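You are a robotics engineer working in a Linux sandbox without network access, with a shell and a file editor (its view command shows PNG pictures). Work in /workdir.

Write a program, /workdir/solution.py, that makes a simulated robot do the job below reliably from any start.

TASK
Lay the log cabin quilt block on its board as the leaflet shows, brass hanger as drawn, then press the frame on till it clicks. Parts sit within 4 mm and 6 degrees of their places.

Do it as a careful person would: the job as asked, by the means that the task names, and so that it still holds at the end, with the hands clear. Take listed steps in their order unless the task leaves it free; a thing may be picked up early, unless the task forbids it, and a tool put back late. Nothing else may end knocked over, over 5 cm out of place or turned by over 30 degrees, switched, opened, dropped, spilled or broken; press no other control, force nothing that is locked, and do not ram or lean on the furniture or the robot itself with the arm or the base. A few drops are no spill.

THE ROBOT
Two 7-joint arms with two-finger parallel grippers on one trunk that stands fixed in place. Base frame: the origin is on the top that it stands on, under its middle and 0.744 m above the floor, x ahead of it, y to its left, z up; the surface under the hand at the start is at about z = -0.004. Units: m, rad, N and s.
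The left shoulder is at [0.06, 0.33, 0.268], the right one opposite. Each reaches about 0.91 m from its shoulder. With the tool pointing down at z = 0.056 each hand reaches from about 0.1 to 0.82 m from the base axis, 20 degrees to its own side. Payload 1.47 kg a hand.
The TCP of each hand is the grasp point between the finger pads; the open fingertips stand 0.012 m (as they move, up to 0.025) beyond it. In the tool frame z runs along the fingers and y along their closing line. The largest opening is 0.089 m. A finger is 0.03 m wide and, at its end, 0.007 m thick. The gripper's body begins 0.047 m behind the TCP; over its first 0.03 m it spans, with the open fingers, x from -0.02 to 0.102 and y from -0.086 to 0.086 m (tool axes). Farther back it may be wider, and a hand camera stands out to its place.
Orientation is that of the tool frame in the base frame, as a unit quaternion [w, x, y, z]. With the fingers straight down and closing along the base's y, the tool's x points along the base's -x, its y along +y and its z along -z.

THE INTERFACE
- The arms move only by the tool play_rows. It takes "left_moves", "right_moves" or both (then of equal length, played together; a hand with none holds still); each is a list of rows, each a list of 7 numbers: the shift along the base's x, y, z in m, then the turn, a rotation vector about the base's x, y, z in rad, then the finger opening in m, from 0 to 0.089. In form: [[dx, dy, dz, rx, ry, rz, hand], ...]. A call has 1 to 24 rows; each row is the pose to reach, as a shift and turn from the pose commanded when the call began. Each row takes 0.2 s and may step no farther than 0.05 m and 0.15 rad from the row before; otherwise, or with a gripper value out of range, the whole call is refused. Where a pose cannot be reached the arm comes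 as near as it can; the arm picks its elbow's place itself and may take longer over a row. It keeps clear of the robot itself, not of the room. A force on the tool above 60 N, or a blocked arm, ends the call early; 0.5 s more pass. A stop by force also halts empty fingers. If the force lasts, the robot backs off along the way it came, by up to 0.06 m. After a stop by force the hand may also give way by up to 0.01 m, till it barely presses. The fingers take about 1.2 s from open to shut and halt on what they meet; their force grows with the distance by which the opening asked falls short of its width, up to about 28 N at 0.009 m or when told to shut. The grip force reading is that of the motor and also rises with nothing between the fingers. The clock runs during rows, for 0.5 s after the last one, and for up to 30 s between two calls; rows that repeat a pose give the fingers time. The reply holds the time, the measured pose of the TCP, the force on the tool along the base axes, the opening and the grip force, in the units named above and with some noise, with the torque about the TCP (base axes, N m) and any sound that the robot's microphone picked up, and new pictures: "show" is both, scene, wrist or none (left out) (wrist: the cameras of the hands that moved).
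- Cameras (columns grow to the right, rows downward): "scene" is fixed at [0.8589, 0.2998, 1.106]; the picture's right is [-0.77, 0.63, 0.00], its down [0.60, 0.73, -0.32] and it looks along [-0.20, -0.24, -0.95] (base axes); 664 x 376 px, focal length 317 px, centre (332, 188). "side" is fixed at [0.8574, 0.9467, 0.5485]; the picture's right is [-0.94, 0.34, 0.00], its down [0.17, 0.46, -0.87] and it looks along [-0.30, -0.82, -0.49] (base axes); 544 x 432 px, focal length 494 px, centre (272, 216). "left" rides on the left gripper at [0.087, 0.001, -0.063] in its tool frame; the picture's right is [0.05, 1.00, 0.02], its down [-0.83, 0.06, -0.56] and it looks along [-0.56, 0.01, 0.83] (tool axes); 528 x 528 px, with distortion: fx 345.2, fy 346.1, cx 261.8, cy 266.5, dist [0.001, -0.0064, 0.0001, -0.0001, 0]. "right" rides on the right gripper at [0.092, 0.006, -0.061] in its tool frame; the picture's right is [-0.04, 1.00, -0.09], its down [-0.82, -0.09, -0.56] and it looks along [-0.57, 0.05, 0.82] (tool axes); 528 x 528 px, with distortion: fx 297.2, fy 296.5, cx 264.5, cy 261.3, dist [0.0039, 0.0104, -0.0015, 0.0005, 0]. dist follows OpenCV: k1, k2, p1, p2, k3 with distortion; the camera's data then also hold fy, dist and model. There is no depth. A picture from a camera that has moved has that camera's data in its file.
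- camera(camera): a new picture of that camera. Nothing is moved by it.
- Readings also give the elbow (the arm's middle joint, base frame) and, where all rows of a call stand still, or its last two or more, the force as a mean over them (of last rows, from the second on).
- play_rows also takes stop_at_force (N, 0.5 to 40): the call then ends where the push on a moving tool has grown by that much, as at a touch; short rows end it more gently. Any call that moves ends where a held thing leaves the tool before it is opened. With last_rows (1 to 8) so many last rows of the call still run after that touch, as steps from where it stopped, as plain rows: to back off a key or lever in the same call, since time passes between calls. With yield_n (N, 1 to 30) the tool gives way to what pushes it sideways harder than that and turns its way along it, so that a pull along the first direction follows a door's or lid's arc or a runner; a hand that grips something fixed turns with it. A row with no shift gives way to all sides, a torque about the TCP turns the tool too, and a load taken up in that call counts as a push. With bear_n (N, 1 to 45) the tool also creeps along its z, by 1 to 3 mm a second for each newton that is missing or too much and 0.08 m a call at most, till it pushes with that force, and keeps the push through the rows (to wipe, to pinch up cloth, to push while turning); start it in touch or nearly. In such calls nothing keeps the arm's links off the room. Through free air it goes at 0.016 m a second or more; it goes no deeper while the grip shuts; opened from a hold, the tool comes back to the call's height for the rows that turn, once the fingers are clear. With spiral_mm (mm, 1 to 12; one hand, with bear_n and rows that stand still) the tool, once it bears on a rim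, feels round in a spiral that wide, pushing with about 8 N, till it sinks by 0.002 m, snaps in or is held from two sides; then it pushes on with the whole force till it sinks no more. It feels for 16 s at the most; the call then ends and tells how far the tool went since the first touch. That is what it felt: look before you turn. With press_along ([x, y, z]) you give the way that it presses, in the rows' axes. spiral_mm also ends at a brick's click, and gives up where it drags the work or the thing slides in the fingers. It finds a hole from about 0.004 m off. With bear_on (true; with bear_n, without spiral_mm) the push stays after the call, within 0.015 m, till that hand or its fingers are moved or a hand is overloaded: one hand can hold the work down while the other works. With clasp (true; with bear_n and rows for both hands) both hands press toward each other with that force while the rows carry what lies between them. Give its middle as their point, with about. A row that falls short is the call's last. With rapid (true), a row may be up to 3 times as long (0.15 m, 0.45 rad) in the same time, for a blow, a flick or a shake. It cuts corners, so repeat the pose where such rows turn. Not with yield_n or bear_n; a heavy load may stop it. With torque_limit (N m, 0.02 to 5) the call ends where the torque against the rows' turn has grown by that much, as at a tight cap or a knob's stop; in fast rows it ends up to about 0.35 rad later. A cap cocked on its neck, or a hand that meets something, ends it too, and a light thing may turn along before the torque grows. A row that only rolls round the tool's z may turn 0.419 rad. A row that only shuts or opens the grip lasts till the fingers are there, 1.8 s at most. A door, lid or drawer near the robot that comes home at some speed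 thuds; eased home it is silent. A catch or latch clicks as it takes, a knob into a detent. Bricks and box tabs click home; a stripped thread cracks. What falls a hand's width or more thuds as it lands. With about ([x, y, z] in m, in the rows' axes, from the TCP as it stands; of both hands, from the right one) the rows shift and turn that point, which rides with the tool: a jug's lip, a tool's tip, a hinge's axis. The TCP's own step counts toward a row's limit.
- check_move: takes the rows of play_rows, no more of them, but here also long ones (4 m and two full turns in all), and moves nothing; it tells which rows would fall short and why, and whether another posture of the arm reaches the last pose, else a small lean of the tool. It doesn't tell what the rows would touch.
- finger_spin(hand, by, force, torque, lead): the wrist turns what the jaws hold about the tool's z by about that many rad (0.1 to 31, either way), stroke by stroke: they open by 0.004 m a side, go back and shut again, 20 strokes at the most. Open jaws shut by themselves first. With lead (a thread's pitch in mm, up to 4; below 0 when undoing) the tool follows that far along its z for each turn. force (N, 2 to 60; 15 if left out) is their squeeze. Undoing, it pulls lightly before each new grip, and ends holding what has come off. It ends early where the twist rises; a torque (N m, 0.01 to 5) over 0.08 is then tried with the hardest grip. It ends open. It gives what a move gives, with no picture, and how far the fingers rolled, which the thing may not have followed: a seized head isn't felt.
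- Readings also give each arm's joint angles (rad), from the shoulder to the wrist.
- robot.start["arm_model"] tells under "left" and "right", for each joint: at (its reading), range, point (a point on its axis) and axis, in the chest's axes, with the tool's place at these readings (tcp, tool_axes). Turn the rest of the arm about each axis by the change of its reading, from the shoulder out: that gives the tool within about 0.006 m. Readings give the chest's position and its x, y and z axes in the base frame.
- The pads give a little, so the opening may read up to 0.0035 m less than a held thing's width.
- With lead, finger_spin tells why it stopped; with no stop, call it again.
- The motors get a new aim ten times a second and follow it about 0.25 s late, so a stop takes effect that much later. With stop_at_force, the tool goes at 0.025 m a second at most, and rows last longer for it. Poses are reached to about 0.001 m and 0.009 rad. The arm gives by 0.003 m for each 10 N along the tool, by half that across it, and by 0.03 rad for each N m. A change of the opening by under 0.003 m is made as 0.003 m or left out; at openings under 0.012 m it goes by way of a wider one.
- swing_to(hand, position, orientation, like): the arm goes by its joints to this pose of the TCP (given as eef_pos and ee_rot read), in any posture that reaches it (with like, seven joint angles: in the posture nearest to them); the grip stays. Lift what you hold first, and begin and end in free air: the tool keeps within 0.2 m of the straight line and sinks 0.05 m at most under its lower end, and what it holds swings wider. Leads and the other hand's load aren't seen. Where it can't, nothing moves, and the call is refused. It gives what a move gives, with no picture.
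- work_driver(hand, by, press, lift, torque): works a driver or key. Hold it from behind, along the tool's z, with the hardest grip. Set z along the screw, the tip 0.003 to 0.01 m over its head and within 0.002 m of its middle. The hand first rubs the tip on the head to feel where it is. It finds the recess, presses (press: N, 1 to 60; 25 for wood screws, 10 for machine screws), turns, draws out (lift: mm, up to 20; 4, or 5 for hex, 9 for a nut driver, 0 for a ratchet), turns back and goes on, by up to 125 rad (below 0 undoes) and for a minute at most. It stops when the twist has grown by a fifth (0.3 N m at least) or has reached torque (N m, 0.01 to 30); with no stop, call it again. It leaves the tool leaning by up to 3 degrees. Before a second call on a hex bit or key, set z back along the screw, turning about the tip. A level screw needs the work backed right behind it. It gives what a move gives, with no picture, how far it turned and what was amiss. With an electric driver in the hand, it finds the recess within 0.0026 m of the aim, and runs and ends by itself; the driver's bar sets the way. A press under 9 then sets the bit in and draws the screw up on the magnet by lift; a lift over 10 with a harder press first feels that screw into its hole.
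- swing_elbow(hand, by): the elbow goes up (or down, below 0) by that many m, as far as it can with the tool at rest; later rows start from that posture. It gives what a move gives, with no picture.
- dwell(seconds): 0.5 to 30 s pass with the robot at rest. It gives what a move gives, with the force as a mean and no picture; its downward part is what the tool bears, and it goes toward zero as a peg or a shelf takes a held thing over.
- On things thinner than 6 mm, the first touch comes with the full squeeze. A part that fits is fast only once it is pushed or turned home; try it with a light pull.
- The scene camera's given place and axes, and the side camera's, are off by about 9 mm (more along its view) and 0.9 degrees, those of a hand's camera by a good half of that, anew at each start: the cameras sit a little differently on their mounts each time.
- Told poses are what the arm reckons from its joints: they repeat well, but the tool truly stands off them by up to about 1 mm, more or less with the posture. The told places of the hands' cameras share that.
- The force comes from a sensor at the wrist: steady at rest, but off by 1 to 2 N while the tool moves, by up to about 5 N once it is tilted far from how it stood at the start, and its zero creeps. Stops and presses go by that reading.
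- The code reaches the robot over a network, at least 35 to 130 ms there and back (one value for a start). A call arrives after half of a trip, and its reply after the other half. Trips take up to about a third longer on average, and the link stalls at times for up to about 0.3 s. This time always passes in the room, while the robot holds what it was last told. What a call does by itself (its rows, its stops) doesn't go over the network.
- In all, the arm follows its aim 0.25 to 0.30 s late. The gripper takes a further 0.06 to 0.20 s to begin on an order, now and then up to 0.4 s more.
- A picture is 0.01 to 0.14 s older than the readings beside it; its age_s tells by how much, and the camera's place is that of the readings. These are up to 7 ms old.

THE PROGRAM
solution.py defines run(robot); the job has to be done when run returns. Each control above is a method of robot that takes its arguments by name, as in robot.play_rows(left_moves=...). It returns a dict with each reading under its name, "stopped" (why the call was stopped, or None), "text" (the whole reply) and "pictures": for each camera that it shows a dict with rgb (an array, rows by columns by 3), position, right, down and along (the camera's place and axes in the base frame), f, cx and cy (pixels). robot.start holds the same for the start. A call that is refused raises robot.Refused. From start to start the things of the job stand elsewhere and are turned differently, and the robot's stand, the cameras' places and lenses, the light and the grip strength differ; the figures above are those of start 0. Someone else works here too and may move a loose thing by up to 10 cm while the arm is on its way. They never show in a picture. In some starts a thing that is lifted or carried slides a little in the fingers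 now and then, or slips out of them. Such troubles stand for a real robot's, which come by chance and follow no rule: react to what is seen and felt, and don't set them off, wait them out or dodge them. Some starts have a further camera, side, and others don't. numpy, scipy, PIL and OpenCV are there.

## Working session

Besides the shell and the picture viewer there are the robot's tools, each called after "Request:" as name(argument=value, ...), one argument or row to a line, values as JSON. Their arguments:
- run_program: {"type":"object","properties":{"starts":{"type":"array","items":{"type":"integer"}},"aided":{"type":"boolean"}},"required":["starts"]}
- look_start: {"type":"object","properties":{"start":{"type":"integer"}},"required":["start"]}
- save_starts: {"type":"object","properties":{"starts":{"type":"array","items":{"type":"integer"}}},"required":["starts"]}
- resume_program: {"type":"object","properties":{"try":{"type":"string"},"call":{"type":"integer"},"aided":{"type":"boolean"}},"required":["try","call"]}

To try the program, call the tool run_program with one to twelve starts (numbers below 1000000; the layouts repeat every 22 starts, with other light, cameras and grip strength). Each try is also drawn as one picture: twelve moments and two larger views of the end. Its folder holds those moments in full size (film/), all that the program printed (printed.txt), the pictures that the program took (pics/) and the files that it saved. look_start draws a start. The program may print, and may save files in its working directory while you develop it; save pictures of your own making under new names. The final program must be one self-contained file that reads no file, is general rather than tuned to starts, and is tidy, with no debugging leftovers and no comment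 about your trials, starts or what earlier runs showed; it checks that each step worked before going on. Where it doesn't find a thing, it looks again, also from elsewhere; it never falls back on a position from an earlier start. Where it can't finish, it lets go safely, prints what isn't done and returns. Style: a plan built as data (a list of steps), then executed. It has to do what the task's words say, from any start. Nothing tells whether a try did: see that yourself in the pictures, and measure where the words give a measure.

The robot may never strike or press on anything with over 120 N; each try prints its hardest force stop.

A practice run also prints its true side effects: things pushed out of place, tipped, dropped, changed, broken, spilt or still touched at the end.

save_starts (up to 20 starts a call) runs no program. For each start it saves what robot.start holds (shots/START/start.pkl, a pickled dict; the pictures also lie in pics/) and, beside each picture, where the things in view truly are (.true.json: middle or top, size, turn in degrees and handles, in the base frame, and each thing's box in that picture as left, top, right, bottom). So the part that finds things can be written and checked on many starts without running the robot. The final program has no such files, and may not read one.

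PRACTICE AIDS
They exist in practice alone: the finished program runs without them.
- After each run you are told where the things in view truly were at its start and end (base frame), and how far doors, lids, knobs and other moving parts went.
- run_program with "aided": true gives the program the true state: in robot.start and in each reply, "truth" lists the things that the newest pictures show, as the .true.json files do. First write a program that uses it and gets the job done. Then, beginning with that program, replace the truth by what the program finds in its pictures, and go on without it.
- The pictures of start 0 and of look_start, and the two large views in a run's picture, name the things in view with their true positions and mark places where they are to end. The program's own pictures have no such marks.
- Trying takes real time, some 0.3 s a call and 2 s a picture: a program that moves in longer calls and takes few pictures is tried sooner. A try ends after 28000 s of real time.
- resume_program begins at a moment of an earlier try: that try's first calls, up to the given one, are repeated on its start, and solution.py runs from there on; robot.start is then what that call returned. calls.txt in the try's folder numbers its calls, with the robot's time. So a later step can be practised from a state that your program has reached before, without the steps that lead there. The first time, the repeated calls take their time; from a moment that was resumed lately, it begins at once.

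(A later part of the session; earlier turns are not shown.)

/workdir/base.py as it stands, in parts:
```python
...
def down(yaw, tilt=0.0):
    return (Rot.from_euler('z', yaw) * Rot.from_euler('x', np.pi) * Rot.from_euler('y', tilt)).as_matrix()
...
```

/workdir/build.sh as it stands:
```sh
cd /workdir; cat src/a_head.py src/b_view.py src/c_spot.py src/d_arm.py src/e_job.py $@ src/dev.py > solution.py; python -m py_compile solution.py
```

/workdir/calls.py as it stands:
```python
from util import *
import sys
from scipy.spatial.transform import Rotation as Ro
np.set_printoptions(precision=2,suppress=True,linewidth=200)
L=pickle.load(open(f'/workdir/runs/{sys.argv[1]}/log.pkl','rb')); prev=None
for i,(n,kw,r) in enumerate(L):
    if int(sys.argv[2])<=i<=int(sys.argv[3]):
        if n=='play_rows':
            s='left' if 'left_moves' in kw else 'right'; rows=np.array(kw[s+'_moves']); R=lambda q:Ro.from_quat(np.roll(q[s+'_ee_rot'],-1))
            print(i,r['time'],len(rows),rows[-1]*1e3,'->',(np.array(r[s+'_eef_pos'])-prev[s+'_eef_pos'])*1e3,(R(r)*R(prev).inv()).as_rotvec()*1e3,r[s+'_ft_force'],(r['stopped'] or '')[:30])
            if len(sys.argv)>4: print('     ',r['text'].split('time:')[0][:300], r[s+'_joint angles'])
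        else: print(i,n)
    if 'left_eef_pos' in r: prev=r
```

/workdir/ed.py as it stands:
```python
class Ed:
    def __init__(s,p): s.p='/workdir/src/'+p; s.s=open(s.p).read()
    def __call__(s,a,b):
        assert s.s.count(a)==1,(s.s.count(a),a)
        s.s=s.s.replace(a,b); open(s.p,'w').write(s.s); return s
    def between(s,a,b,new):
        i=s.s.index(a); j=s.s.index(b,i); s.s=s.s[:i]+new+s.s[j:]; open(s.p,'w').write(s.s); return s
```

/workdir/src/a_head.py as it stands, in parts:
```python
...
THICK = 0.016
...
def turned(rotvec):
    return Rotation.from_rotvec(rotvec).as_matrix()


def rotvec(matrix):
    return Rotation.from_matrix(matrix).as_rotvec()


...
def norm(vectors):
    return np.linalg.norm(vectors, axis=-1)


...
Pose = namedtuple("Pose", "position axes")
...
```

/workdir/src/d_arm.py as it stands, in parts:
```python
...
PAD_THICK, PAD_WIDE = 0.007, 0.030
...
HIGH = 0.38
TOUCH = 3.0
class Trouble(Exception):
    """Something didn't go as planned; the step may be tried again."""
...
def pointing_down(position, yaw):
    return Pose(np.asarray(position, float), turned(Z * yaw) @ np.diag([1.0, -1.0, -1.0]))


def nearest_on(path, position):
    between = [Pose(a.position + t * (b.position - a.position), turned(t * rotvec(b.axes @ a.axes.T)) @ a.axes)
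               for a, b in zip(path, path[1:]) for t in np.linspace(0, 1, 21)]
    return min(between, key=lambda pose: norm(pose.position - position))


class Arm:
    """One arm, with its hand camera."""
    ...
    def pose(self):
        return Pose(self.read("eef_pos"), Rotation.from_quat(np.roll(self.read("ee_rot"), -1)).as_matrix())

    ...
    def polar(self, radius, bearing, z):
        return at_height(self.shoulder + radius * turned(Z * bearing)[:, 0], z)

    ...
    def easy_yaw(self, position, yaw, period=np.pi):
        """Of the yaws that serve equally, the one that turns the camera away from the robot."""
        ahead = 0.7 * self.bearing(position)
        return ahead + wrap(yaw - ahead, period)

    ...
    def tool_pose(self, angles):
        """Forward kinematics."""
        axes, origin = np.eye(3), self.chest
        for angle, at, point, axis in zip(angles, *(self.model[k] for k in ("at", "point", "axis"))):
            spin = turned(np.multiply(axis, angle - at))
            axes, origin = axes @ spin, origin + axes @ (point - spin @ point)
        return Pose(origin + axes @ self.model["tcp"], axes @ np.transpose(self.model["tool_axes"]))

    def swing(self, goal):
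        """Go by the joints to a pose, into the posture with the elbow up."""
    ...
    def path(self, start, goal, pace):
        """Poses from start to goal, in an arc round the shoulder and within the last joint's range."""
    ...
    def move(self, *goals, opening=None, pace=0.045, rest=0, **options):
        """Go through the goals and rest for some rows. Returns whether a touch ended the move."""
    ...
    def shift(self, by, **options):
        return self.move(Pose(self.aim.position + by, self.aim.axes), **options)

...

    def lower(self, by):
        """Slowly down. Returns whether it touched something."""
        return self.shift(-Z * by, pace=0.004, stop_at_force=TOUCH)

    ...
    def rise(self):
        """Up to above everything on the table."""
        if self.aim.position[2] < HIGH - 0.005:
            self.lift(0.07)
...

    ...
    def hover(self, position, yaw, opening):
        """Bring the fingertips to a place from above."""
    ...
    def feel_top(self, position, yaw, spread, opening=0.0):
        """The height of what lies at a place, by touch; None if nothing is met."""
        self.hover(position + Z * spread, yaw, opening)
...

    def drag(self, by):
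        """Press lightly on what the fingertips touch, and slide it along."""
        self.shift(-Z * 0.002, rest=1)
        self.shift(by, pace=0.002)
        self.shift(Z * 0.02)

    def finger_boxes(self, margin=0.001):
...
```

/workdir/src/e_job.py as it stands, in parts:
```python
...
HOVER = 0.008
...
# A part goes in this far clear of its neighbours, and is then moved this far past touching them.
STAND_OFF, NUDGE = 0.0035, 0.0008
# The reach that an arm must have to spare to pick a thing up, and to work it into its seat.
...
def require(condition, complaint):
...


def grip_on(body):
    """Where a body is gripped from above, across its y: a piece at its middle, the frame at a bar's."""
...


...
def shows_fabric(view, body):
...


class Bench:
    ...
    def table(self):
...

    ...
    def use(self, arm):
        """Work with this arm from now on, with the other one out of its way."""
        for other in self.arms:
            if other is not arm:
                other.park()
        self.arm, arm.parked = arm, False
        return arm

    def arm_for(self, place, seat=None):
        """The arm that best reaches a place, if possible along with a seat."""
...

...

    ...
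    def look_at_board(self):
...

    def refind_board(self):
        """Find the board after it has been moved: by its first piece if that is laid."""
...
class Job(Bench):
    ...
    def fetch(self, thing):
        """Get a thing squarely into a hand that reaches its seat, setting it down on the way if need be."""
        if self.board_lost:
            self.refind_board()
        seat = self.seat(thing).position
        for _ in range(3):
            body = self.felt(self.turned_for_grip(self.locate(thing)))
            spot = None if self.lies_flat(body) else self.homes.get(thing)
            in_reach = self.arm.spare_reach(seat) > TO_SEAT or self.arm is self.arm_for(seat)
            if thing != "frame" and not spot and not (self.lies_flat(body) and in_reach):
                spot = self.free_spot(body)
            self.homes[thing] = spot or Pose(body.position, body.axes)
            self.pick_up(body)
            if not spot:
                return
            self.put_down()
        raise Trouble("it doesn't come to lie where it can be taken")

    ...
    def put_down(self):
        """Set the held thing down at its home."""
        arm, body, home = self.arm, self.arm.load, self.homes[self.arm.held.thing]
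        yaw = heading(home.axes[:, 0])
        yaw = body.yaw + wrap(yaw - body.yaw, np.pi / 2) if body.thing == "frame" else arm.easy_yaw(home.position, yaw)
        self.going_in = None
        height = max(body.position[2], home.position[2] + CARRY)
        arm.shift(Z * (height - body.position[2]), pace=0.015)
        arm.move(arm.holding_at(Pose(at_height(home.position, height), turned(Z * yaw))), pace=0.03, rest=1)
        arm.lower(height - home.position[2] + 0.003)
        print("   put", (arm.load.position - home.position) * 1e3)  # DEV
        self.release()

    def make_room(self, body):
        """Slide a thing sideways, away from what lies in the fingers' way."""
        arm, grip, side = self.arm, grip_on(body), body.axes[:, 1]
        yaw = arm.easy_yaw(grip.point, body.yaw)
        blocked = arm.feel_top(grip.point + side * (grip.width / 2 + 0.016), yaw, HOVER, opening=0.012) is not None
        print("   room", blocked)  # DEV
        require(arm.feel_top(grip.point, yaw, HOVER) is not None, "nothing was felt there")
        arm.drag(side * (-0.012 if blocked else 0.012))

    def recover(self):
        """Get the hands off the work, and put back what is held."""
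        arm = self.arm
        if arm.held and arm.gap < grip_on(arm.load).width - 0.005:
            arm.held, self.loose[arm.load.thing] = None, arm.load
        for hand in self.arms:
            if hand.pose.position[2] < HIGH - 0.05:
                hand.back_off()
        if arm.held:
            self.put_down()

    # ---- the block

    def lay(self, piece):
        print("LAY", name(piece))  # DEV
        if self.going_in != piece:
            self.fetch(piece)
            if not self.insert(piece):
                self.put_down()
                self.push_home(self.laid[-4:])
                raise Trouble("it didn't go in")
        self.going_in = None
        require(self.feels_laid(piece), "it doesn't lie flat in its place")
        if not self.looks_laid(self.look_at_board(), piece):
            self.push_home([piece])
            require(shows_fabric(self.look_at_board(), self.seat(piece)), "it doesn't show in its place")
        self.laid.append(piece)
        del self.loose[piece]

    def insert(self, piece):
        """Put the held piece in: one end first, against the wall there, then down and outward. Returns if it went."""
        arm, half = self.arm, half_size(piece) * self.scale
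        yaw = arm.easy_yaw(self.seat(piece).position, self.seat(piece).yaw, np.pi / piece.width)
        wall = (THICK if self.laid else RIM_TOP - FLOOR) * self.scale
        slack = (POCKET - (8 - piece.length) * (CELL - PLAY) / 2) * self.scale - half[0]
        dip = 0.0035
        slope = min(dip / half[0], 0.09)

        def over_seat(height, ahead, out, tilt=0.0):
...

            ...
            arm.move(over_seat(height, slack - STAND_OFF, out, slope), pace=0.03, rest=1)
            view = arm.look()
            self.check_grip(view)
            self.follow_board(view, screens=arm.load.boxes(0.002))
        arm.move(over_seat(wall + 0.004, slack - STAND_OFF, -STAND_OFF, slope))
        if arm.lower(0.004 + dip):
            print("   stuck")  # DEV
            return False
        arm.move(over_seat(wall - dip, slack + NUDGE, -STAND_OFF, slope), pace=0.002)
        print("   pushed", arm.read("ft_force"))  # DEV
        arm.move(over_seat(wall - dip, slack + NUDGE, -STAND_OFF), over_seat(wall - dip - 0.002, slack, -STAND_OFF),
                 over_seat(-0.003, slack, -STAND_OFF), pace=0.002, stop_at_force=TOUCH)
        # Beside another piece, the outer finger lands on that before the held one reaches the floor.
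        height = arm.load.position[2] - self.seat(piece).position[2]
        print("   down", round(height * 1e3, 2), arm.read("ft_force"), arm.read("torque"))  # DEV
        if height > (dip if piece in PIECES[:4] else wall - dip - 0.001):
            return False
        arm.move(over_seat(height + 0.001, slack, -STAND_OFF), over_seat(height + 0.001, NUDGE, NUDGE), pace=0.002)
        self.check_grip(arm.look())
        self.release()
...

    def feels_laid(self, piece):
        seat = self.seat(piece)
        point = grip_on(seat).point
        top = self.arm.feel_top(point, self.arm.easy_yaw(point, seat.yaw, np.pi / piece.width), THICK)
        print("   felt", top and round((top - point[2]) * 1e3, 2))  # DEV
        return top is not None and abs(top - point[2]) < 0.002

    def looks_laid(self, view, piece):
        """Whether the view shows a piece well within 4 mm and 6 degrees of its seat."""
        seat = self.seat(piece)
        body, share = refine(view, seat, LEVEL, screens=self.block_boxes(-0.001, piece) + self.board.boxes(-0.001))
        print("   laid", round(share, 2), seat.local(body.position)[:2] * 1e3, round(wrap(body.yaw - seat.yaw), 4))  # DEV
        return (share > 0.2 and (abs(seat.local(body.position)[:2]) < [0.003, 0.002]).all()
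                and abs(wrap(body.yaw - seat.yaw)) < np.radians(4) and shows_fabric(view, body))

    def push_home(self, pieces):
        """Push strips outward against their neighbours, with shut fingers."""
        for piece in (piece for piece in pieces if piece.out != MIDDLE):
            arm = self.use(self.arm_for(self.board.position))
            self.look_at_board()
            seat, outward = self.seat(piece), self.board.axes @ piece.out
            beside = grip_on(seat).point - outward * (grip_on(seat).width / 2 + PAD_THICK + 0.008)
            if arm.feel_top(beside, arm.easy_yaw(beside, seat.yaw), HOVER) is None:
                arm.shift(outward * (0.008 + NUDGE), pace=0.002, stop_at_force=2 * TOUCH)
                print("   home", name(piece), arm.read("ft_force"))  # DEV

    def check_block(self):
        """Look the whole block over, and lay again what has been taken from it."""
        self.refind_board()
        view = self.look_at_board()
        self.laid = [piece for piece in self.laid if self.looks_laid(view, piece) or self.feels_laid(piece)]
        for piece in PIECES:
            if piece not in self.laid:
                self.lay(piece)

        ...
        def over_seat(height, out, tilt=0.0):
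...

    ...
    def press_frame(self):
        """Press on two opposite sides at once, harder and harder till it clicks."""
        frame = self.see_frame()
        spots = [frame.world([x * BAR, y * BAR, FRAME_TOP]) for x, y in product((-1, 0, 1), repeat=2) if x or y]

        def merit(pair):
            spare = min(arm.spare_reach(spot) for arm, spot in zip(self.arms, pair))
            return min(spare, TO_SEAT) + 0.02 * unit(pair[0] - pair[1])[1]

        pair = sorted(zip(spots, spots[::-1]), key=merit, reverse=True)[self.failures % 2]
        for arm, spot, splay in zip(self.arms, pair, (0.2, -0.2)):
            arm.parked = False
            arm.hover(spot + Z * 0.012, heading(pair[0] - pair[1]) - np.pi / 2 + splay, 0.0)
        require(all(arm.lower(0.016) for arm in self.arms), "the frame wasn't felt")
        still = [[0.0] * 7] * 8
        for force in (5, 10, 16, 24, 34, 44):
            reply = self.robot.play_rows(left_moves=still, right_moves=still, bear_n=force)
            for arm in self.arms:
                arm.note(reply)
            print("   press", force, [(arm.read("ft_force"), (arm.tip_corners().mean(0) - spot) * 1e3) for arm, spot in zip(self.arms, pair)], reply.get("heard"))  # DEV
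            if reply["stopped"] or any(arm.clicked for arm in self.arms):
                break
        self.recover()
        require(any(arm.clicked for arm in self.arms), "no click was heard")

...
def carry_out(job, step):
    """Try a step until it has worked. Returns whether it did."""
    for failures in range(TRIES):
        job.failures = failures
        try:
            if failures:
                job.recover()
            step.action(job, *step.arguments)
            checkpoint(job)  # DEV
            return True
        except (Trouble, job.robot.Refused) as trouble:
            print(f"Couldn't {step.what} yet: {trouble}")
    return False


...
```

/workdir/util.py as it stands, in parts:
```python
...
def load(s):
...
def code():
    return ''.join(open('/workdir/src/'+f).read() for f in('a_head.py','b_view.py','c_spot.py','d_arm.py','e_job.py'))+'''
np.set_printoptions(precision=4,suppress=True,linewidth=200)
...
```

```bash
cd /workdir && cat t_leaf.py; python - <<'E'
from util import *
np.set_printoptions(precision=2,suppress=True,linewidth=200)
for s in range(22):
    d,T=load(s); out=[]
    for side in('left','right'):
        sh=np.array(d['chest position'])+d['arm_model'][side]['point'][0]
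        for t in T:
            v=np.array(t['centre'])-sh; r=np.hypot(*v[:2])
            if r<.3 and t['name'] not in('quilt strip','hearth square'): out.append(f"{side[0]}:{t['name'][:8]} r{r:.2f} b{np.arctan2(v[1],v[0]):.2f}")
        B=[np.arctan2(*(np.array(t['centre'])-sh)[1::-1]) for t in T if t['name'] in('quilt strip','hearth square') and np.hypot(*(np.array(t['centre'])-sh)[:2])<.7]
        out.append(f"[{side[0]} pcs {min(B,default=0):.1f}..{max(B,default=0):.1f}]")
    print(s,*out)
d,T=load(0)
for side in('left','right'):
    m=d['arm_model'][side]; print(side,np.array(m['at']),np.array(m['range']).T,np.array(m['point'])[:4],np.array(m['axis'])[:4],sep='\n')
print([(t['name'],t['size']) for t in T if t['name'] not in('quilt strip','hearth square')])
E
```

```text
import pickle,sys,numpy as np
for run in sys.argv[1:]:
    L=pickle.load(open(f'runs/{run}/log.pkl','rb')); last={}; print(run,L[0][2]['right_joint angles'][:3],L[0][2]['left_joint angles'][:3])
    for i,(n,kw,r) in enumerate(L):
        for t in (r.get('truth') or []) if r.get('pictures') else []:
            if t['name'] in('leaflet','yellow t-shirt') or 'tray' in t['name']:
                k=t['name']; c=np.array(t['centre'])
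                if k not in last or .002<abs(c-last[k]).max()<.2: print('  ',i,k,c,t.get('yaw'),t.get('tilt')); last[k]=c
0 [l pcs -1.0..0.4] r:leaflet r0.20 b0.25 [r pcs -0.1..0.3]
1 [l pcs -0.9..0.4] r:leaflet r0.17 b0.17 [r pcs -0.1..0.4]
2 [l pcs -0.9..0.3] r:leaflet r0.24 b0.72 [r pcs 0.1..0.5]
3 [l pcs -0.8..0.6] r:leaflet r0.26 b0.79 [r pcs 0.2..0.5]
4 [l pcs -1.0..0.4] r:leaflet r0.17 b0.00 [r pcs -0.1..0.3]
5 [l pcs -1.0..0.2] r:leaflet r0.16 b0.02 [r pcs -0.1..0.3]
6 [l pcs -0.9..0.5] r:leaflet r0.19 b0.48 [r pcs -0.0..0.5]
7 [l pcs -0.9..0.3] [r pcs -0.1..0.3]
8 [l pcs -0.9..0.7] r:leaflet r0.24 b0.77 [r pcs 0.2..0.7]
9 [l pcs -1.0..0.5] r:leaflet r0.28 b0.71 [r pcs 0.1..0.6]
10 [l pcs -0.9..0.6] r:leaflet r0.24 b0.73 [r pcs 0.1..0.4]
11 [l pcs -0.9..0.3] r:leaflet r0.20 b0.28 [r pcs -0.1..0.4]
12 [l pcs -0.8..0.5] r:leaflet r0.24 b0.63 [r pcs 0.2..0.5]
13 [l pcs -0.9..0.3] r:leaflet r0.21 b0.40 [r pcs -0.0..0.4]
14 [l pcs -0.9..0.6] r:leaflet r0.20 b0.30 [r pcs 0.0..0.4]
15 [l pcs -0.9..0.5] r:leaflet r0.21 b0.46 [r pcs 0.0..0.5]
16 [l pcs -0.8..0.7] [r pcs 0.3..0.8]
17 [l pcs -0.9..0.4] r:leaflet r0.21 b0.23 [r pcs -0.0..0.4]
18 [l pcs -0.9..0.5] r:leaflet r0.24 b0.68 [r pcs 0.3..0.7]
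19 l:block fr r0.26 b-1.18 [l pcs -0.8..-0.2] r:backing  r0.26 b0.46 [r pcs -1.3..1.1]
20 [l pcs -0.9..0.3] r:leaflet r0.23 b0.52 [r pcs -0.1..0.3]
21 [l pcs -0.9..0.7] r:leaflet r0.25 b0.69 [r pcs 0.3..0.6]
left
[ 0.43 -0.02  0.13  1.99  0.    1.17 -2.58]
[[-3.05 -2.02 -3.05 -0.05 -3.05 -1.66 -3.05]
 [ 3.05  2.06  3.05  3.16  3.05  3.11  3.05]]
[[0.06 0.33 0.  ]
 [0.06 0.33 0.  ]
 [0.06 0.33 0.29]
 [0.1  0.3  0.29]]
[[ 0.    0.   -1.  ]
 [ 0.42  0.91  0.  ]
 [ 0.02 -0.01 -1.  ]
 [ 0.54  0.84  0.  ]]
right
[ 1.43 -0.82 -0.85  2.13 -0.58  1.62 -2.41]
[[-3.05 -2.02 -3.05 -0.05 -3.05 -1.66 -3.05]
 [ 3.05  2.06  3.05  3.16  3.05  3.11  3.05]]
[[ 0.06 -0.33  0.  ]
 [ 0.06 -0.33  0.  ]
 [ 0.03 -0.54  0.2 ]
 [ 0.07 -0.52  0.22]]
[[ 0.    0.    1.  ]
 [-0.99  0.14  0.  ]
 [-0.11 -0.72  0.68]
 [-0.58  0.6   0.55]]
[('block frame', [0.212, 0.212, 0.024]), ('backing board', [0.212, 0.237, 0.021]), ('leaflet', [0.42, 0.193, 0.265])]
```

```bash
cd /workdir && python - <<'E'
import pickle,numpy as np
np.set_printoptions(precision=2,suppress=True,linewidth=200)
for run,a,b in(('017_start0',344,352),('017_start18',432,437)):
    L=pickle.load(open(f'runs/{run}/log.pkl','rb'))
    for i in range(a,b):
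        n,kw,r=L[i]
        print(i,n,kw.get('hand'),np.array(kw.get('position',[])),np.array(kw.get('like',[])),r.get('refused'),*[np.array(r.get(s+k,[])) for s in('left','right') for k in('_eef_pos','_joint angles')],r.get('text','').split('time:')[0][:200])
E
```

```text
344 play_rows None [] [] None [0.52 0.   0.13] [ 0.74  0.4  -0.13  1.79  0.06  0.95  0.66] [ 0.14 -0.68  0.38] [-1.3  -0.39 -0.04  1.99 -0.02  1.54  0.01] 
345 camera None [] [] None [] [] [] [] taken
346 play_rows None [] [] None [0.52 0.   0.38] [ 0.71  0.35 -0.12  1.15  0.04  1.64  0.68] [ 0.14 -0.68  0.38] [-1.3  -0.39 -0.04  1.99 -0.02  1.54  0.01] 
347 swing_to left [0.14 0.68 0.38] [-1.35 -0.38 -0.    1.98 -0.    1.54 -0.  ] it found no way there; nothing moved [] [] [] [] 
348 swing_to left [0.14 0.68 0.38] [-1.35 -0.38 -0.    1.98 -0.    1.54 -0.  ] None [0.14 0.68 0.38] [-1.3  -0.38 -0.04  1.98 -0.01  1.54  0.01] [ 0.14 -0.68  0.38] [-1.3  -0.39 -0.04  1.99 -0.02  1.54  0.01] 
349 swing_to right [ 0.53 -0.34  0.38] [-0.02 -0.02 -0.    1.63  0.    1.53  1.06] None [0.14 0.68 0.38] [-1.3  -0.38 -0.04  1.98 -0.01  1.54  0.02] [ 0.53 -0.34  0.38] [-0.07 -0.02  0.05  1.63 -0.    1.53  1.06] 
350 play_rows None [] [] None [0.14 0.68 0.38] [-1.3  -0.38 -0.04  1.98 -0.01  1.54  0.02] [ 0.53 -0.34  0.14] [-0.07  0.1   0.04  2.18 -0.01  0.86  1.07] 
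351 camera None [] [] None [] [] [] [] taken
432 play_rows None [] [] None [0.45 0.23 0.06] [ 0.21  0.08  0.05  2.48 -0.06  0.61 -0.95] [ 0.14 -0.68  0.38] [-1.28 -0.39 -0.05  1.98 -0.02  1.54  0.02] 
433 play_rows None [] [] None [0.45 0.23 0.06] [ 0.21  0.1   0.05  2.48 -0.06  0.58 -0.95] [ 0.14 -0.68  0.38] [-1.28 -0.39 -0.05  1.98 -0.02  1.54  0.02] 
434 play_rows None [] [] None [0.45 0.23 0.06] [ 0.21  0.1   0.06  2.48 -0.06  0.58 -0.94] [ 0.14 -0.68  0.38] [-1.28 -0.39 -0.05  1.98 -0.02  1.54  0.02] 
435 play_rows None [] [] None [0.45 0.23 0.06] [ 0.2   0.1   0.06  2.5  -0.01  0.55 -1.  ] [ 0.14 -0.68  0.38] [-1.28 -0.39 -0.05  1.98 -0.02  1.54  0.02] 
436 play_rows None [] [] None [0.45 0.23 0.08] [ 0.19  0.04  0.07  2.49  0.02  0.61 -1.02] [ 0.14 -0.68  0.38] [-1.28 -0.39 -0.05  1.98 -0.02  1.54  0.02] 
```

```bash
cd /workdir && python calls.py 017_start18 428 437; grep -E "^\[4[23][0-9] " runs/017_start18/dbg.txt | cut -c1-150; grep -E "Couldn|LAY" runs/017_start18/dbg.txt | cut -c1-120
```

```text
428 636.7 12 [-50.32 289.22   0.12  37.52   8.02 187.11  13.65] -> [-51.  288.7  -0.4] [ 37.74   9.61 186.54] [-1.1, 0.5, 0.2] 
429 camera
430 638.2 4 [-64.86 -20.45  -4.14   0.     0.    -0.95  13.65] -> [-64.7 -19.6  -4.2] [0. 0. 0.] [-1.0, 0.5, 0.1] 
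431 camera
432 639.1 1 [-0.12 -0.14 -8.   -0.   -0.    0.14 13.65] -> [ 0.4 -0.3 -7.7] [0. 0. 0.] [-1.1, 0.1, 0.1] 
433 640.1 2 [ 0.    0.   -7.5   0.    0.    0.   13.65] -> [-0.7 -0.3 -7.3] [0. 0. 0.] [-1.1, 0.6, 0.2] 
434 641.3 3 [ 1.29 -4.1   0.   -0.   -0.   -0.   13.65] -> [ 1.5 -3.2  0.1] [-1.63  1.15  1.21] [-2.6, 3.4, 1.5] 
435 642.5 12 [ -0.76   2.42 -19.81 -45.41 -14.25   0.    13.65] -> [ 0.3  0.2 -1.4] [-35.47 -11.18  -1.12] [-1.5, 0.8, 1.2] stopped in row 3 (left hand): 
436 643.5 2 [ 0.    0.   21.52 -0.   -0.    0.   13.65] -> [-0.8  0.1 21.2] [-8.81  1.5   1.19] [-0.7, 0.2, 0.2] 
437 645.1 5 [ 0.    0.   45.    0.    0.    0.   13.65] -> [ 0.6  0.  44.4] [ 0.43 -2.79  0.02] [-0.9, 0.6, 0.2] 
[422 628s]    hover 0.78 0.94 [ 0.5344 -0.2532  0.    ] 0.0048
[425 632s]    gap 0.0208 0.0206 8.0
[426 632s]    held 0.78 [ 0.0933  0.0417 -0.7834] [-0.      0.0051 -0.0037] [-0.3869 -0.0439 26.2258]
[429 637s]      slip [ 0 -1] 0.51 0.44
[429 637s]      slip [1 0] 0.61 0.6
[429 637s]    board [0.86] [-0.1013 -0.0575] -0.001
[431 638s]      slip [ 0 -1] 0.51 0.44
[431 638s]      slip [1 1] 0.62 0.53
[431 638s]    board [0.92] [-0.0839  0.1475] 0.0001
[434 641s]    pushed [-2.6  3.4  1.5]
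[435 642s]    down 15.54 [-1.5  0.8  1.2] [-0.09 -0.21  0.  ]
[436 644s] Couldn't lay the yellow 7 x 1 piece yet: the left arm didn't arrive (it fell short)
[56 92s] LAY purple 8 x 1 piece
[91 150s] LAY purple 7 x 1 piece
[117 183s] Couldn't lay the purple 7 x 1 piece yet: the fingers had no room beside it
[118 184s] LAY purple 7 x 1 piece
[155 242s] Couldn't lay the purple 7 x 1 piece yet: it didn't go in
[156 244s] LAY purple 7 x 1 piece
[191 287s] LAY yellow 7 x 1 piece
[238 357s] Couldn't lay the yellow 7 x 1 piece yet: it didn't go in
[239 359s] LAY yellow 7 x 1 piece
[287 429s] Couldn't lay the yellow 7 x 1 piece yet: it didn't go in
[288 430s] LAY yellow 7 x 1 piece
[336 500s] Couldn't lay the yellow 7 x 1 piece yet: it didn't go in
[337 502s] LAY yellow 7 x 1 piece
[385 572s] Couldn't lay the yellow 7 x 1 piece yet: it didn't go in
[386 574s] LAY yellow 7 x 1 piece
[405 602s] Couldn't lay the yellow 7 x 1 piece yet: it slid in the fingers
[412 616s] LAY yellow 7 x 1 piece
[436 644s] Couldn't lay the yellow 7 x 1 piece yet: the left arm didn't arrive (it fell short)
[443 658s] LAY yellow 7 x 1 piece
[489 723s] Couldn't lay the yellow 7 x 1 piece yet: it didn't go in
[490 725s] LAY yellow 7 x 1 piece
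[538 794s] Couldn't lay the yellow 7 x 1 piece yet: it didn't go in
```

```bash
cd /workdir && python - <<'E'
from ed import Ed
e=Ed('d_arm.py')
e('''def nearest_on(path, position):''','''def nearest_on(path, tool):''')
e('''    return min(between, key=lambda pose: norm(pose.position - position))''','''    return min(between, key=lambda pose: np.hypot(norm(pose.position - tool.position),
                                                  0.05 * norm(rotvec(pose.axes @ tool.axes.T))))''')
e('nearest_on([self.aim, *batch], self.pose.position)','nearest_on([self.aim, *batch], self.pose)')
e('''    def swing(self, goal):
        """Go by the joints to a pose, into the posture with the elbow up."""
''','''    def swing(self, goal, tucked=False):
        """Go by the joints to a pose, with the elbow up.

        Tucked, the first joint doesn't turn outward, which would bring its housing forward over the table."""
''')
e('''        like = least_squares(error, [0, 0.3, 0, 1.8, 0, 1.2, 0], bounds=np.transpose(self.model["range"])).x
''','''        low, high = np.transpose(self.model["range"])
        if tucked:
            low[0] = 0.0
        like = least_squares(error, [0.1, 0.3, 0, 1.8, 0, 1.2, 0], bounds=(low, high)).x
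''')
e('''        self.aim = goal
        if self.reply["stopped"] or not''','''        self.aim, self.parked = goal, False
        if self.reply["stopped"] or not''')
e('''            bearing = 1.35 * np.sign(self.shoulder[1])
            self.rise()
            self.swing(pointing_down(self.polar(0.36, bearing, HIGH), bearing))''','''            bearing = 1.1 * np.sign(self.shoulder[1])
            self.rise()
            self.swing(pointing_down(self.polar(0.43, bearing, HIGH), bearing / 2), tucked=True)''')
e('''        if norm((goal.position - self.aim.position)[:2]) > 0.16:
''','''        if norm((goal.position - self.aim.position)[:2]) > 0.16 or self.aim.position[2] > HIGH - 0.005:
''')
e('''upright.axes @ turned(Y * 0.35)))''','''upright.axes @ turned(Y * 0.35)), tucked=True)''')
E
cat > /tmp/t.py <<'E'
import sys; sys.path.insert(0,'/workdir')
from util import *
exec(code())
d,T=load(5)
class R:
    start=d
    def swing_to(s,**k): print(np.array(k['like']),(a.tool_pose(k['like']).position-k['position'])*1e3); raise Trouble
for side in('right',):
    a=Arm(R(),side); s=np.sign(a.shoulder[1])
    for r,b in((.43,1.1),(.40,1.1),(.47,1.1),(.5,1.0)):
        try: a.swing(pointing_down(a.polar(r,s*b,HIGH),s*b/2),True)
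        except Trouble: pass
    for b in(.9,.6,.3,-.1,-.8):
        u=pointing_down(a.polar(.52,s*b,HIGH),s*b)
        try: a.swing(Pose(u.position,u.axes@turned(Y*.35)),True)
        except Trouble: pass
E
python /tmp/t.py
```

```text
[ 0.     -0.288  -0.9231  1.7672 -0.2302  1.5495 -0.3482] [0.0091 1.2621 0.0164]
[ 0.     -0.4375 -0.8419  1.8564 -0.3231  1.5847 -0.2477] [0.041  0.9736 0.1197]
[ 0.     -0.0498 -1.0647  1.6326 -0.0455  1.5285 -0.5125] [-0.1483  2.1389 -0.3148]
[ 0.      0.1598 -1.1053  1.5115  0.141   1.551  -0.602 ] [-0.492   2.8834 -0.752 ]
[ 0.     -0.2039 -0.808   1.8663 -0.1986  1.0708  0.1416] [0.0755 0.8686 0.0912]
[ 0.     -0.1585 -0.5485  1.8669 -0.112   1.0612  0.0801] [0.0404 0.5014 0.0358]
[ 0.     -0.1383 -0.2765  1.8669 -0.0512  1.0578  0.0367] [0.011  0.2331 0.0083]
[ 0.0999 -0.1324  0.      1.8669  0.0001  1.0569 -0.0001] [0. 0. 0.]
[ 0.7999 -0.1324  0.      1.8669  0.0001  1.0569 -0.0001] [ 0.  0. -0.]
```

```bash
cd /workdir && python - <<'E'
from ed import Ed
e=Ed('d_arm.py')
e('bearing = 1.1 * np.sign','bearing = np.sign')
e('self.polar(0.43, bearing','self.polar(0.45, bearing')
e('''    def drag(self, by):
        """Press lightly on what the fingertips touch, and slide it along."""
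        self.shift(-Z * 0.002, rest=1)
        self.shift(by, pace=0.002)
        self.shift(Z * 0.02)
''','''    def drag(self, *shifts):
        """Press lightly on what the fingertips touch, and slide it along."""
        self.shift(-Z * 0.002, rest=1)
        for by in shifts:
            self.shift(by, pace=0.002)
        self.shift(Z * 0.02)
''')
e('''    def lower(self, by):
        """Slowly down. Returns whether it touched something."""
        return self.shift(-Z * by, pace=0.004, stop_at_force=TOUCH)''','''    def lower(self, by):
        """Slowly down. Returns whether it touched something."""
        return self.shift(-Z * by, pace=0.004, stop_at_force=TOUCH)''')
e=Ed('e_job.py')
e('STAND_OFF, NUDGE = 0.0035, 0.0008','STAND_OFF, NUDGE = 0.004, 0.001')
e('''        self.arm, arm.parked = arm, False
''','''        self.arm = arm
''')
e('''            arm.parked = False
            arm.hover(spot''','''            arm.hover(spot''')
e.between('''        blocked = arm.feel_top(grip.point + side''','''    def recover''','''        blocked = arm.feel_top(grip.point + side * (grip.width / 2 + PAD_THICK + 0.002), yaw, HOVER) is not None
        print("   room", blocked)  # DEV
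        require(arm.feel_top(grip.point, yaw, HOVER) is not None, "nothing was felt there")
        away = side * (-0.011 if blocked else 0.011)
        arm.drag(*([away] if self.failures < 2 else [2 * away, -away]))

''')
e.between('''        if self.going_in != piece:''','''    def insert''','''        if self.going_in != piece:
            self.fetch(piece)
            if not self.insert(piece):
                self.put_down()
                self.tighten(self.laid[-4:])
                raise Trouble("it didn't go in")
            self.going_in = piece
        self.tighten([piece])
        self.going_in = None
        require(self.looks_laid(self.look_at_board(), piece), "it doesn't show in its place")
        self.laid.append(piece)
        del self.loose[piece]

''')
E
grep -n "going_in" src/e_job.py
```

```text
284:        self.going_in = None
374:        self.going_in = None
407:        if self.going_in != piece:
413:            self.going_in = piece
415:        self.going_in = None
```

```bash
cd /workdir && python - <<'E'
from ed import Ed
e=Ed('e_job.py')
e('''        if self.board_lost:
            self.refind_board()
        seat = self.seat(thing).position
''','''        seat = self.seat(thing).position
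''')
e('''        self.going_in = None
        height = max(''','''        height = max(''')
e('''        if arm.held:
            self.put_down()

''','''        if arm.held:
            self.put_down()

    def start_over(self):
        self.recover()
        if self.board_lost:
            self.refind_board()

''')
e('''                job.recover()
            step.action''','''                job.start_over()
            step.action''')
e.between('''        if self.going_in != piece:''','''    def insert''','''        if self.going_in != piece:
            self.fetch(piece)
            if not self.insert(piece):
                self.put_down()
                self.tighten_block()
                raise Trouble("it didn't go in")
            self.going_in = piece
        laid = self.settle(piece) and (self.looks_laid(self.look_at_board(), piece)
                                       or self.settle(piece) and shows_fabric(self.look_at_board(), self.seat(piece)))
        self.going_in = None
        require(laid, "it doesn't lie in its place")
        self.laid.append(piece)
        del self.loose[piece]

''')
e('''        arm.move(over_seat(wall - dip, slack + NUDGE, -STAND_OFF, slope), pace=0.002)
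''','''        arm.move(*(over_seat(wall - dip, ahead, -STAND_OFF, slope) for ahead in (slack + NUDGE, slack + NUDGE, slack)),
                 pace=0.002)
''')
e('''        arm.move(over_seat(wall - dip, slack + NUDGE, -STAND_OFF), over_seat(wall - dip - 0.002, slack, -STAND_OFF),
                 over_seat(-0.003, slack, -STAND_OFF), pace=0.002, stop_at_force=TOUCH)''','''        arm.move(over_seat(wall - dip, slack, -STAND_OFF), over_seat(-0.003, slack - NUDGE / 2, -STAND_OFF),
                 pace=0.0015, stop_at_force=2 * TOUCH)''')
e.between('''    def feels_laid''','''    def looks_laid''','''    def settle(self, piece):
        """Feel whether a piece lies flat in its seat; if so, slide it snug against its outer neighbour."""
        seat, outward = self.seat(piece), self.board.axes @ piece.out
        point = grip_on(seat).point - 0.002 * outward
        top = self.arm.feel_top(point, self.arm.easy_yaw(point, seat.yaw, np.pi / piece.width), THICK)
        print("   felt", top and round((top - point[2]) * 1e3, 2))  # DEV
        flat = top is not None and abs(top - point[2]) < 0.002
        if flat:
            self.arm.drag(STAND_OFF * outward)
        return flat

''')
e.between('''    def push_home''','''    def check_block''','''    def tighten_block(self):
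        self.use(self.arm_for(self.board.position))
        for piece in self.laid[-4:]:
            self.look_at_board()
            self.settle(piece)

''')
e('or self.feels_laid(piece)]','or self.settle(piece)]')
E
sh build.sh
```

```text
(no output)
```

Request:
run_program(
  starts=[0,3,5,18],
  aided=true,
)

```text
start 0: the program crashed; ended at 132 s after 73 calls; force stops 0; side effects: none; picture: runs/018_start0/film.png
truly, at the start (base frame, m): hearth square middle [0.629, -0.373, 0.009], turned 26.0 degrees; quilt strip middle [0.536, 0.537, 0.005], turned -121.0 degrees; quilt strip middle [0.636, 0.264, 0.008], turned 119.0 degrees; quilt strip middle [0.522, -0.21, 0.009], turned -82.0 degrees; quilt strip middle [0.683, -0.257, 0.009], turned -101.0 degrees; quilt strip middle [0.457, -0.383, 0.009], turned 87.0 degrees; quilt strip middle [0.695, -0.376, 0.009], turned -68.0 degrees; quilt strip middle [0.447, -0.23, 0.009], turned 99.0 degrees; quilt strip middle [0.523, -0.334, 0.009], turned -88.0 degrees; quilt strip middle [0.633, 0.384, 0.008], turned -83.0 degrees; quilt strip middle [0.628, -0.253, 0.009], turned -88.0 degrees; quilt strip middle [0.587, 0.298, 0.008], turned -97.0 degrees; quilt strip middle [0.562, -0.308, 0.009], turned -91.0 degrees; block frame middle [0.444, 0.367, 0.012], turned -94.0 degrees; backing board middle [0.501, 0.002, 0.007], turned 93.0 degrees; leaflet middle [0.25, -0.281, 0.129], turned 99.0 degrees
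truly, at the end (base frame, m): hearth square middle [0.629, -0.373, 0.009], turned 26.0 degrees; quilt strip middle [0.536, 0.537, 0.005], turned -121.0 degrees; quilt strip middle [0.636, 0.264, 0.008], turned 119.0 degrees; quilt strip middle [0.523, -0.21, 0.009], turned -82.0 degrees; quilt strip middle [0.683, -0.257, 0.009], turned -101.0 degrees; quilt strip middle [0.457, -0.383, 0.009], turned 87.0 degrees; quilt strip middle [0.695, -0.376, 0.009], turned -68.0 degrees; quilt strip middle [0.447, -0.23, 0.009], turned 99.0 degrees; quilt strip middle [0.523, -0.334, 0.009], turned -88.0 degrees; quilt strip middle [0.633, 0.384, 0.008], turned -83.0 degrees; quilt strip middle [0.629, -0.253, 0.009], turned -88.0 degrees; quilt strip middle [0.587, 0.298, 0.008], turned -97.0 degrees; quilt strip middle [0.548, -0.006, 0.022], turned -87.0 degrees; block frame middle [0.444, 0.367, 0.012], turned -94.0 degrees; backing board middle [0.501, 0.002, 0.007], turned 93.0 degrees; strip tray middle [0.578, -0.305, 0.002], turned 90.0 degrees
MB 321 real 136 1 [73 132s] Couldn't lay the purple 8 x 1 piece yet: the right arm didn'
Traceback (most recent call last):
  File "solution.py", line 1539, in run
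    try: _run(rec)
         ~~~~^^^^^
  File "solution.py", line 1484, in run
    if not carry_out(job, step):
           ~~~~~~~~~^^^^^^^^^^^
  File "solution.py", line 1471, in carry_out
    job.start_over()
    ~~~~~~~~~~~~~~^^
  File "solution.py", line 1274, in start_over
    self.recover()
    ~~~~~~~~~~~~^^
  File "solution.py", line 1266, in recover
    arm.held, self.loose[arm.load.thing] = None, arm.load
                         ^^^^^^^^
  File "solution.py", line 655, in load
    return self.held.carried_by(self.pose)
           ^^^^^^^^^^^^^^^^^^^^
AttributeError: 'NoneType' object has no attribute 'carried_by'

start 3: the program ran to its end; ended at 1243 s after 834 calls; force stops 0; side effects: none; picture: runs/018_start3/film.png
truly, at the start (base frame, m): hearth square middle [0.665, -0.192, 0.005], turned -160.0 degrees; quilt strip middle [0.581, 0.695, 0.0], turned 164.0 degrees; quilt strip middle [0.524, -0.085, 0.005], turned 131.0 degrees; quilt strip middle [0.635, 0.446, 0.004], turned 75.0 degrees; quilt strip middle [0.517, -0.236, 0.005], turned -69.0 degrees; quilt strip middle [0.674, -0.052, 0.005], turned 77.0 degrees; quilt strip middle [0.462, -0.091, 0.005], turned -86.0 degrees; quilt strip middle [0.725, -0.175, 0.005], turned -71.0 degrees; quilt strip middle [0.624, 0.562, 0.004], turned -88.0 degrees; quilt strip middle [0.547, -0.193, 0.005], turned -58.0 degrees; quilt strip middle [0.623, -0.087, 0.005], turned -75.0 degrees; quilt strip middle [0.581, 0.462, 0.004], turned -80.0 degrees; quilt strip middle [0.588, -0.124, 0.005], turned -67.0 degrees; block frame middle [0.448, 0.479, 0.008], turned -80.0 degrees; leaflet middle [0.24, -0.147, 0.125], turned 89.0 degrees; backing board middle [0.58, 0.188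, 0.003], turned 72.0 degrees
truly, at the end (base frame, m): hearth square middle [0.597, 0.184, 0.013], turned -107.0 degrees; quilt strip middle [0.605, 0.214, 0.013], turned 163.0 degrees; quilt strip middle [0.57, 0.203, 0.013], turned -107.0 degrees; quilt strip middle [0.579, 0.157, 0.013], turned -17.0 degrees; quilt strip middle [0.627, 0.174, 0.013], turned 73.0 degrees; quilt strip middle [0.613, 0.234, 0.013], turned 163.0 degrees; quilt strip middle [0.55, 0.209, 0.013], turned 73.0 degrees; quilt strip middle [0.571, 0.137, 0.013], turned 163.0 degrees; quilt strip middle [0.647, 0.169, 0.013], turned -107.0 degrees; quilt strip middle [0.619, 0.253, 0.013], turned -17.0 degrees; quilt strip middle [0.531, 0.215, 0.013], turned -107.0 degrees; quilt strip middle [0.566, 0.118, 0.013], turned 163.0 degrees; quilt strip middle [0.666, 0.163, 0.013], turned 73.0 degrees; block frame middle [0.597, 0.184, 0.016], turned -107.0 degrees; yellow t-shirt middle [0.188, 0.618, 0.024], its own corners (two of the hem, then the upper outer ends) [[0.266, 0.631, -0.006], [0.195, 0.615, -0.006], [0.129, 0.711, -0.007], [0.25, 0.548, -0.007]], the middle of its top edge [0.102, 0.632, -0.003], 20% lying open
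MB 321 real 1380 2 [834 1243s] The block is laid and the frame has clicked on.

start 5: the program ran to its end; ended at 1874 s after 1235 calls; force stops 0; side effects: none; picture: runs/018_start5/film.png
truly, at the start (base frame, m): hearth square middle [0.56, -0.402, 0.009], turned -102.0 degrees; quilt strip middle [0.619, 0.418, 0.009], turned -62.0 degrees; quilt strip middle [0.456, -0.232, 0.009], turned 16.0 degrees; quilt strip middle [0.679, 0.254, 0.009], turned 83.0 degrees; quilt strip middle [0.596, -0.25, 0.009], turned 86.0 degrees; quilt strip middle [0.393, -0.356, 0.009], turned 96.0 degrees; quilt strip middle [0.61, -0.355, 0.009], turned -81.0 degrees; quilt strip middle [0.388, -0.239, 0.014], turned 100.0 degrees; quilt strip middle [0.456, -0.357, 0.009], turned 96.0 degrees; quilt strip middle [0.69, 0.387, 0.009], turned 73.0 degrees; quilt strip middle [0.631, 0.305, 0.009], turned -91.0 degrees; quilt strip middle [0.556, -0.25, 0.009], turned 92.0 degrees; quilt strip middle [0.514, -0.347, 0.009], turned 88.0 degrees; block frame middle [0.493, 0.318, 0.013], turned -96.0 degrees; leaflet middle [0.223, -0.327, 0.13], turned 85.0 degrees; strip tray middle [0.51, -0.301, 0.003], turned 89.0 degrees
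truly, at the end (base frame, m): hearth square middle [0.532, 0.02, 0.017], turned -48.0 degrees; quilt strip middle [0.553, 0.04, 0.017], turned -48.0 degrees; quilt strip middle [0.519, 0.049, 0.017], turned 42.0 degrees; quilt strip middle [0.502, 0.008, 0.017], turned -48.0 degrees; quilt strip middle [0.552, -0.002, 0.017], turned 42.0 degrees; quilt strip middle [0.568, 0.053, 0.017], turned 132.0 degrees; quilt strip middle [0.506, 0.063, 0.017], turned 42.0 degrees; quilt strip middle [0.488, -0.005, 0.017], turned 132.0 degrees; quilt strip middle [0.564, -0.017, 0.017], turned -138.0 degrees; quilt strip middle [0.582, 0.065, 0.017], turned -48.0 degrees; quilt strip middle [0.493, 0.077, 0.017], turned 42.0 degrees; quilt strip middle [0.474, -0.018, 0.017], turned -48.0 degrees; quilt strip middle [0.577, -0.031, 0.017], turned 42.0 degrees; block frame middle [0.531, 0.02, 0.02], turned -138.0 degrees; yellow t-shirt middle [0.256, 0.495, 0.029], its own corners (two of the hem, then the upper outer ends) [[0.335, 0.493, -0.001], [0.263, 0.491, -0.001], [0.215, 0.598, -0.001], [0.304, 0.414, -0.001]], the middle of its top edge [0.174, 0.525, 0.003], 20% lying open
MB 320 real 2169 10 [1235 1874s] The block is laid and the frame has clicked on.

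start 18: the program ran to its end; ended at 720 s after 499 calls; force stops 0; side effects: none; picture: runs/018_start18/film.png
truly, at the start (base frame, m): hearth square middle [0.577, -0.162, 0.005], turned -116.0 degrees; quilt strip middle [0.542, 0.613, 0.005], turned 99.0 degrees; quilt strip middle [0.462, -0.008, 0.005], turned -76.0 degrees; quilt strip middle [0.571, 0.446, 0.005], turned 90.0 degrees; quilt strip middle [0.401, -0.138, 0.005], turned -93.0 degrees; quilt strip middle [0.619, -0.016, 0.005], turned 90.0 degrees; quilt strip middle [0.426, -0.025, 0.005], turned 98.0 degrees; quilt strip middle [0.636, -0.127, 0.005], turned 81.0 degrees; quilt strip middle [0.474, -0.12, 0.005], turned -94.0 degrees; quilt strip middle [0.584, 0.563, 0.005], turned -84.0 degrees; quilt strip middle [0.561, -0.043, 0.005], turned -84.0 degrees; quilt strip middle [0.53, 0.496, 0.005], turned -89.0 degrees; quilt strip middle [0.524, -0.079, 0.005], turned -89.0 degrees; block frame middle [0.405, 0.532, 0.008], turned -89.0 degrees; strip tray middle [0.524, -0.079, -0.002], turned 91.0 degrees; leaflet middle [0.249, -0.178, 0.124], turned 95.0 degrees
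truly, at the end (base frame, m): hearth square middle [0.577, -0.162, 0.005], turned -116.0 degrees; quilt strip middle [0.542, 0.613, 0.005], turned 99.0 degrees; quilt strip middle [0.462, -0.008, 0.005], turned -76.0 degrees; quilt strip middle [0.571, 0.446, 0.005], turned 90.0 degrees; quilt strip middle [0.401, -0.138, 0.005], turned -93.0 degrees; quilt strip middle [0.619, -0.016, 0.005], turned 90.0 degrees; quilt strip middle [0.426, -0.025, 0.005], turned 98.0 degrees; quilt strip middle [0.636, -0.127, 0.005], turned 81.0 degrees; quilt strip middle [0.475, -0.12, 0.005], turned -94.0 degrees; quilt strip middle [0.584, 0.563, 0.005], turned -84.0 degrees; quilt strip middle [0.513, -0.075, 0.005], turned -83.0 degrees; quilt strip middle [0.531, 0.166, 0.013], turned -163.0 degrees; quilt strip middle [0.589, 0.263, 0.013], turned -73.0 degrees; block frame middle [0.404, 0.532, 0.008], turned -89.0 degrees; yellow t-shirt middle [0.143, 0.664, 0.024], its own corners (two of the hem, then the upper outer ends) [[0.221, 0.675, -0.007], [0.15, 0.661, -0.007], [0.086, 0.759, -0.007], [0.203, 0.592, -0.007]], the middle of its top edge [0.057, 0.68, -0.003], 20% lying open; frame tray middle [0.452, 0.532, -0.002], turned 91.0 degrees
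MB 321 real 761 10 [499 720s] Not done: lay the yellow 7 x 1 piece; lay the yellow 6 x 1
```

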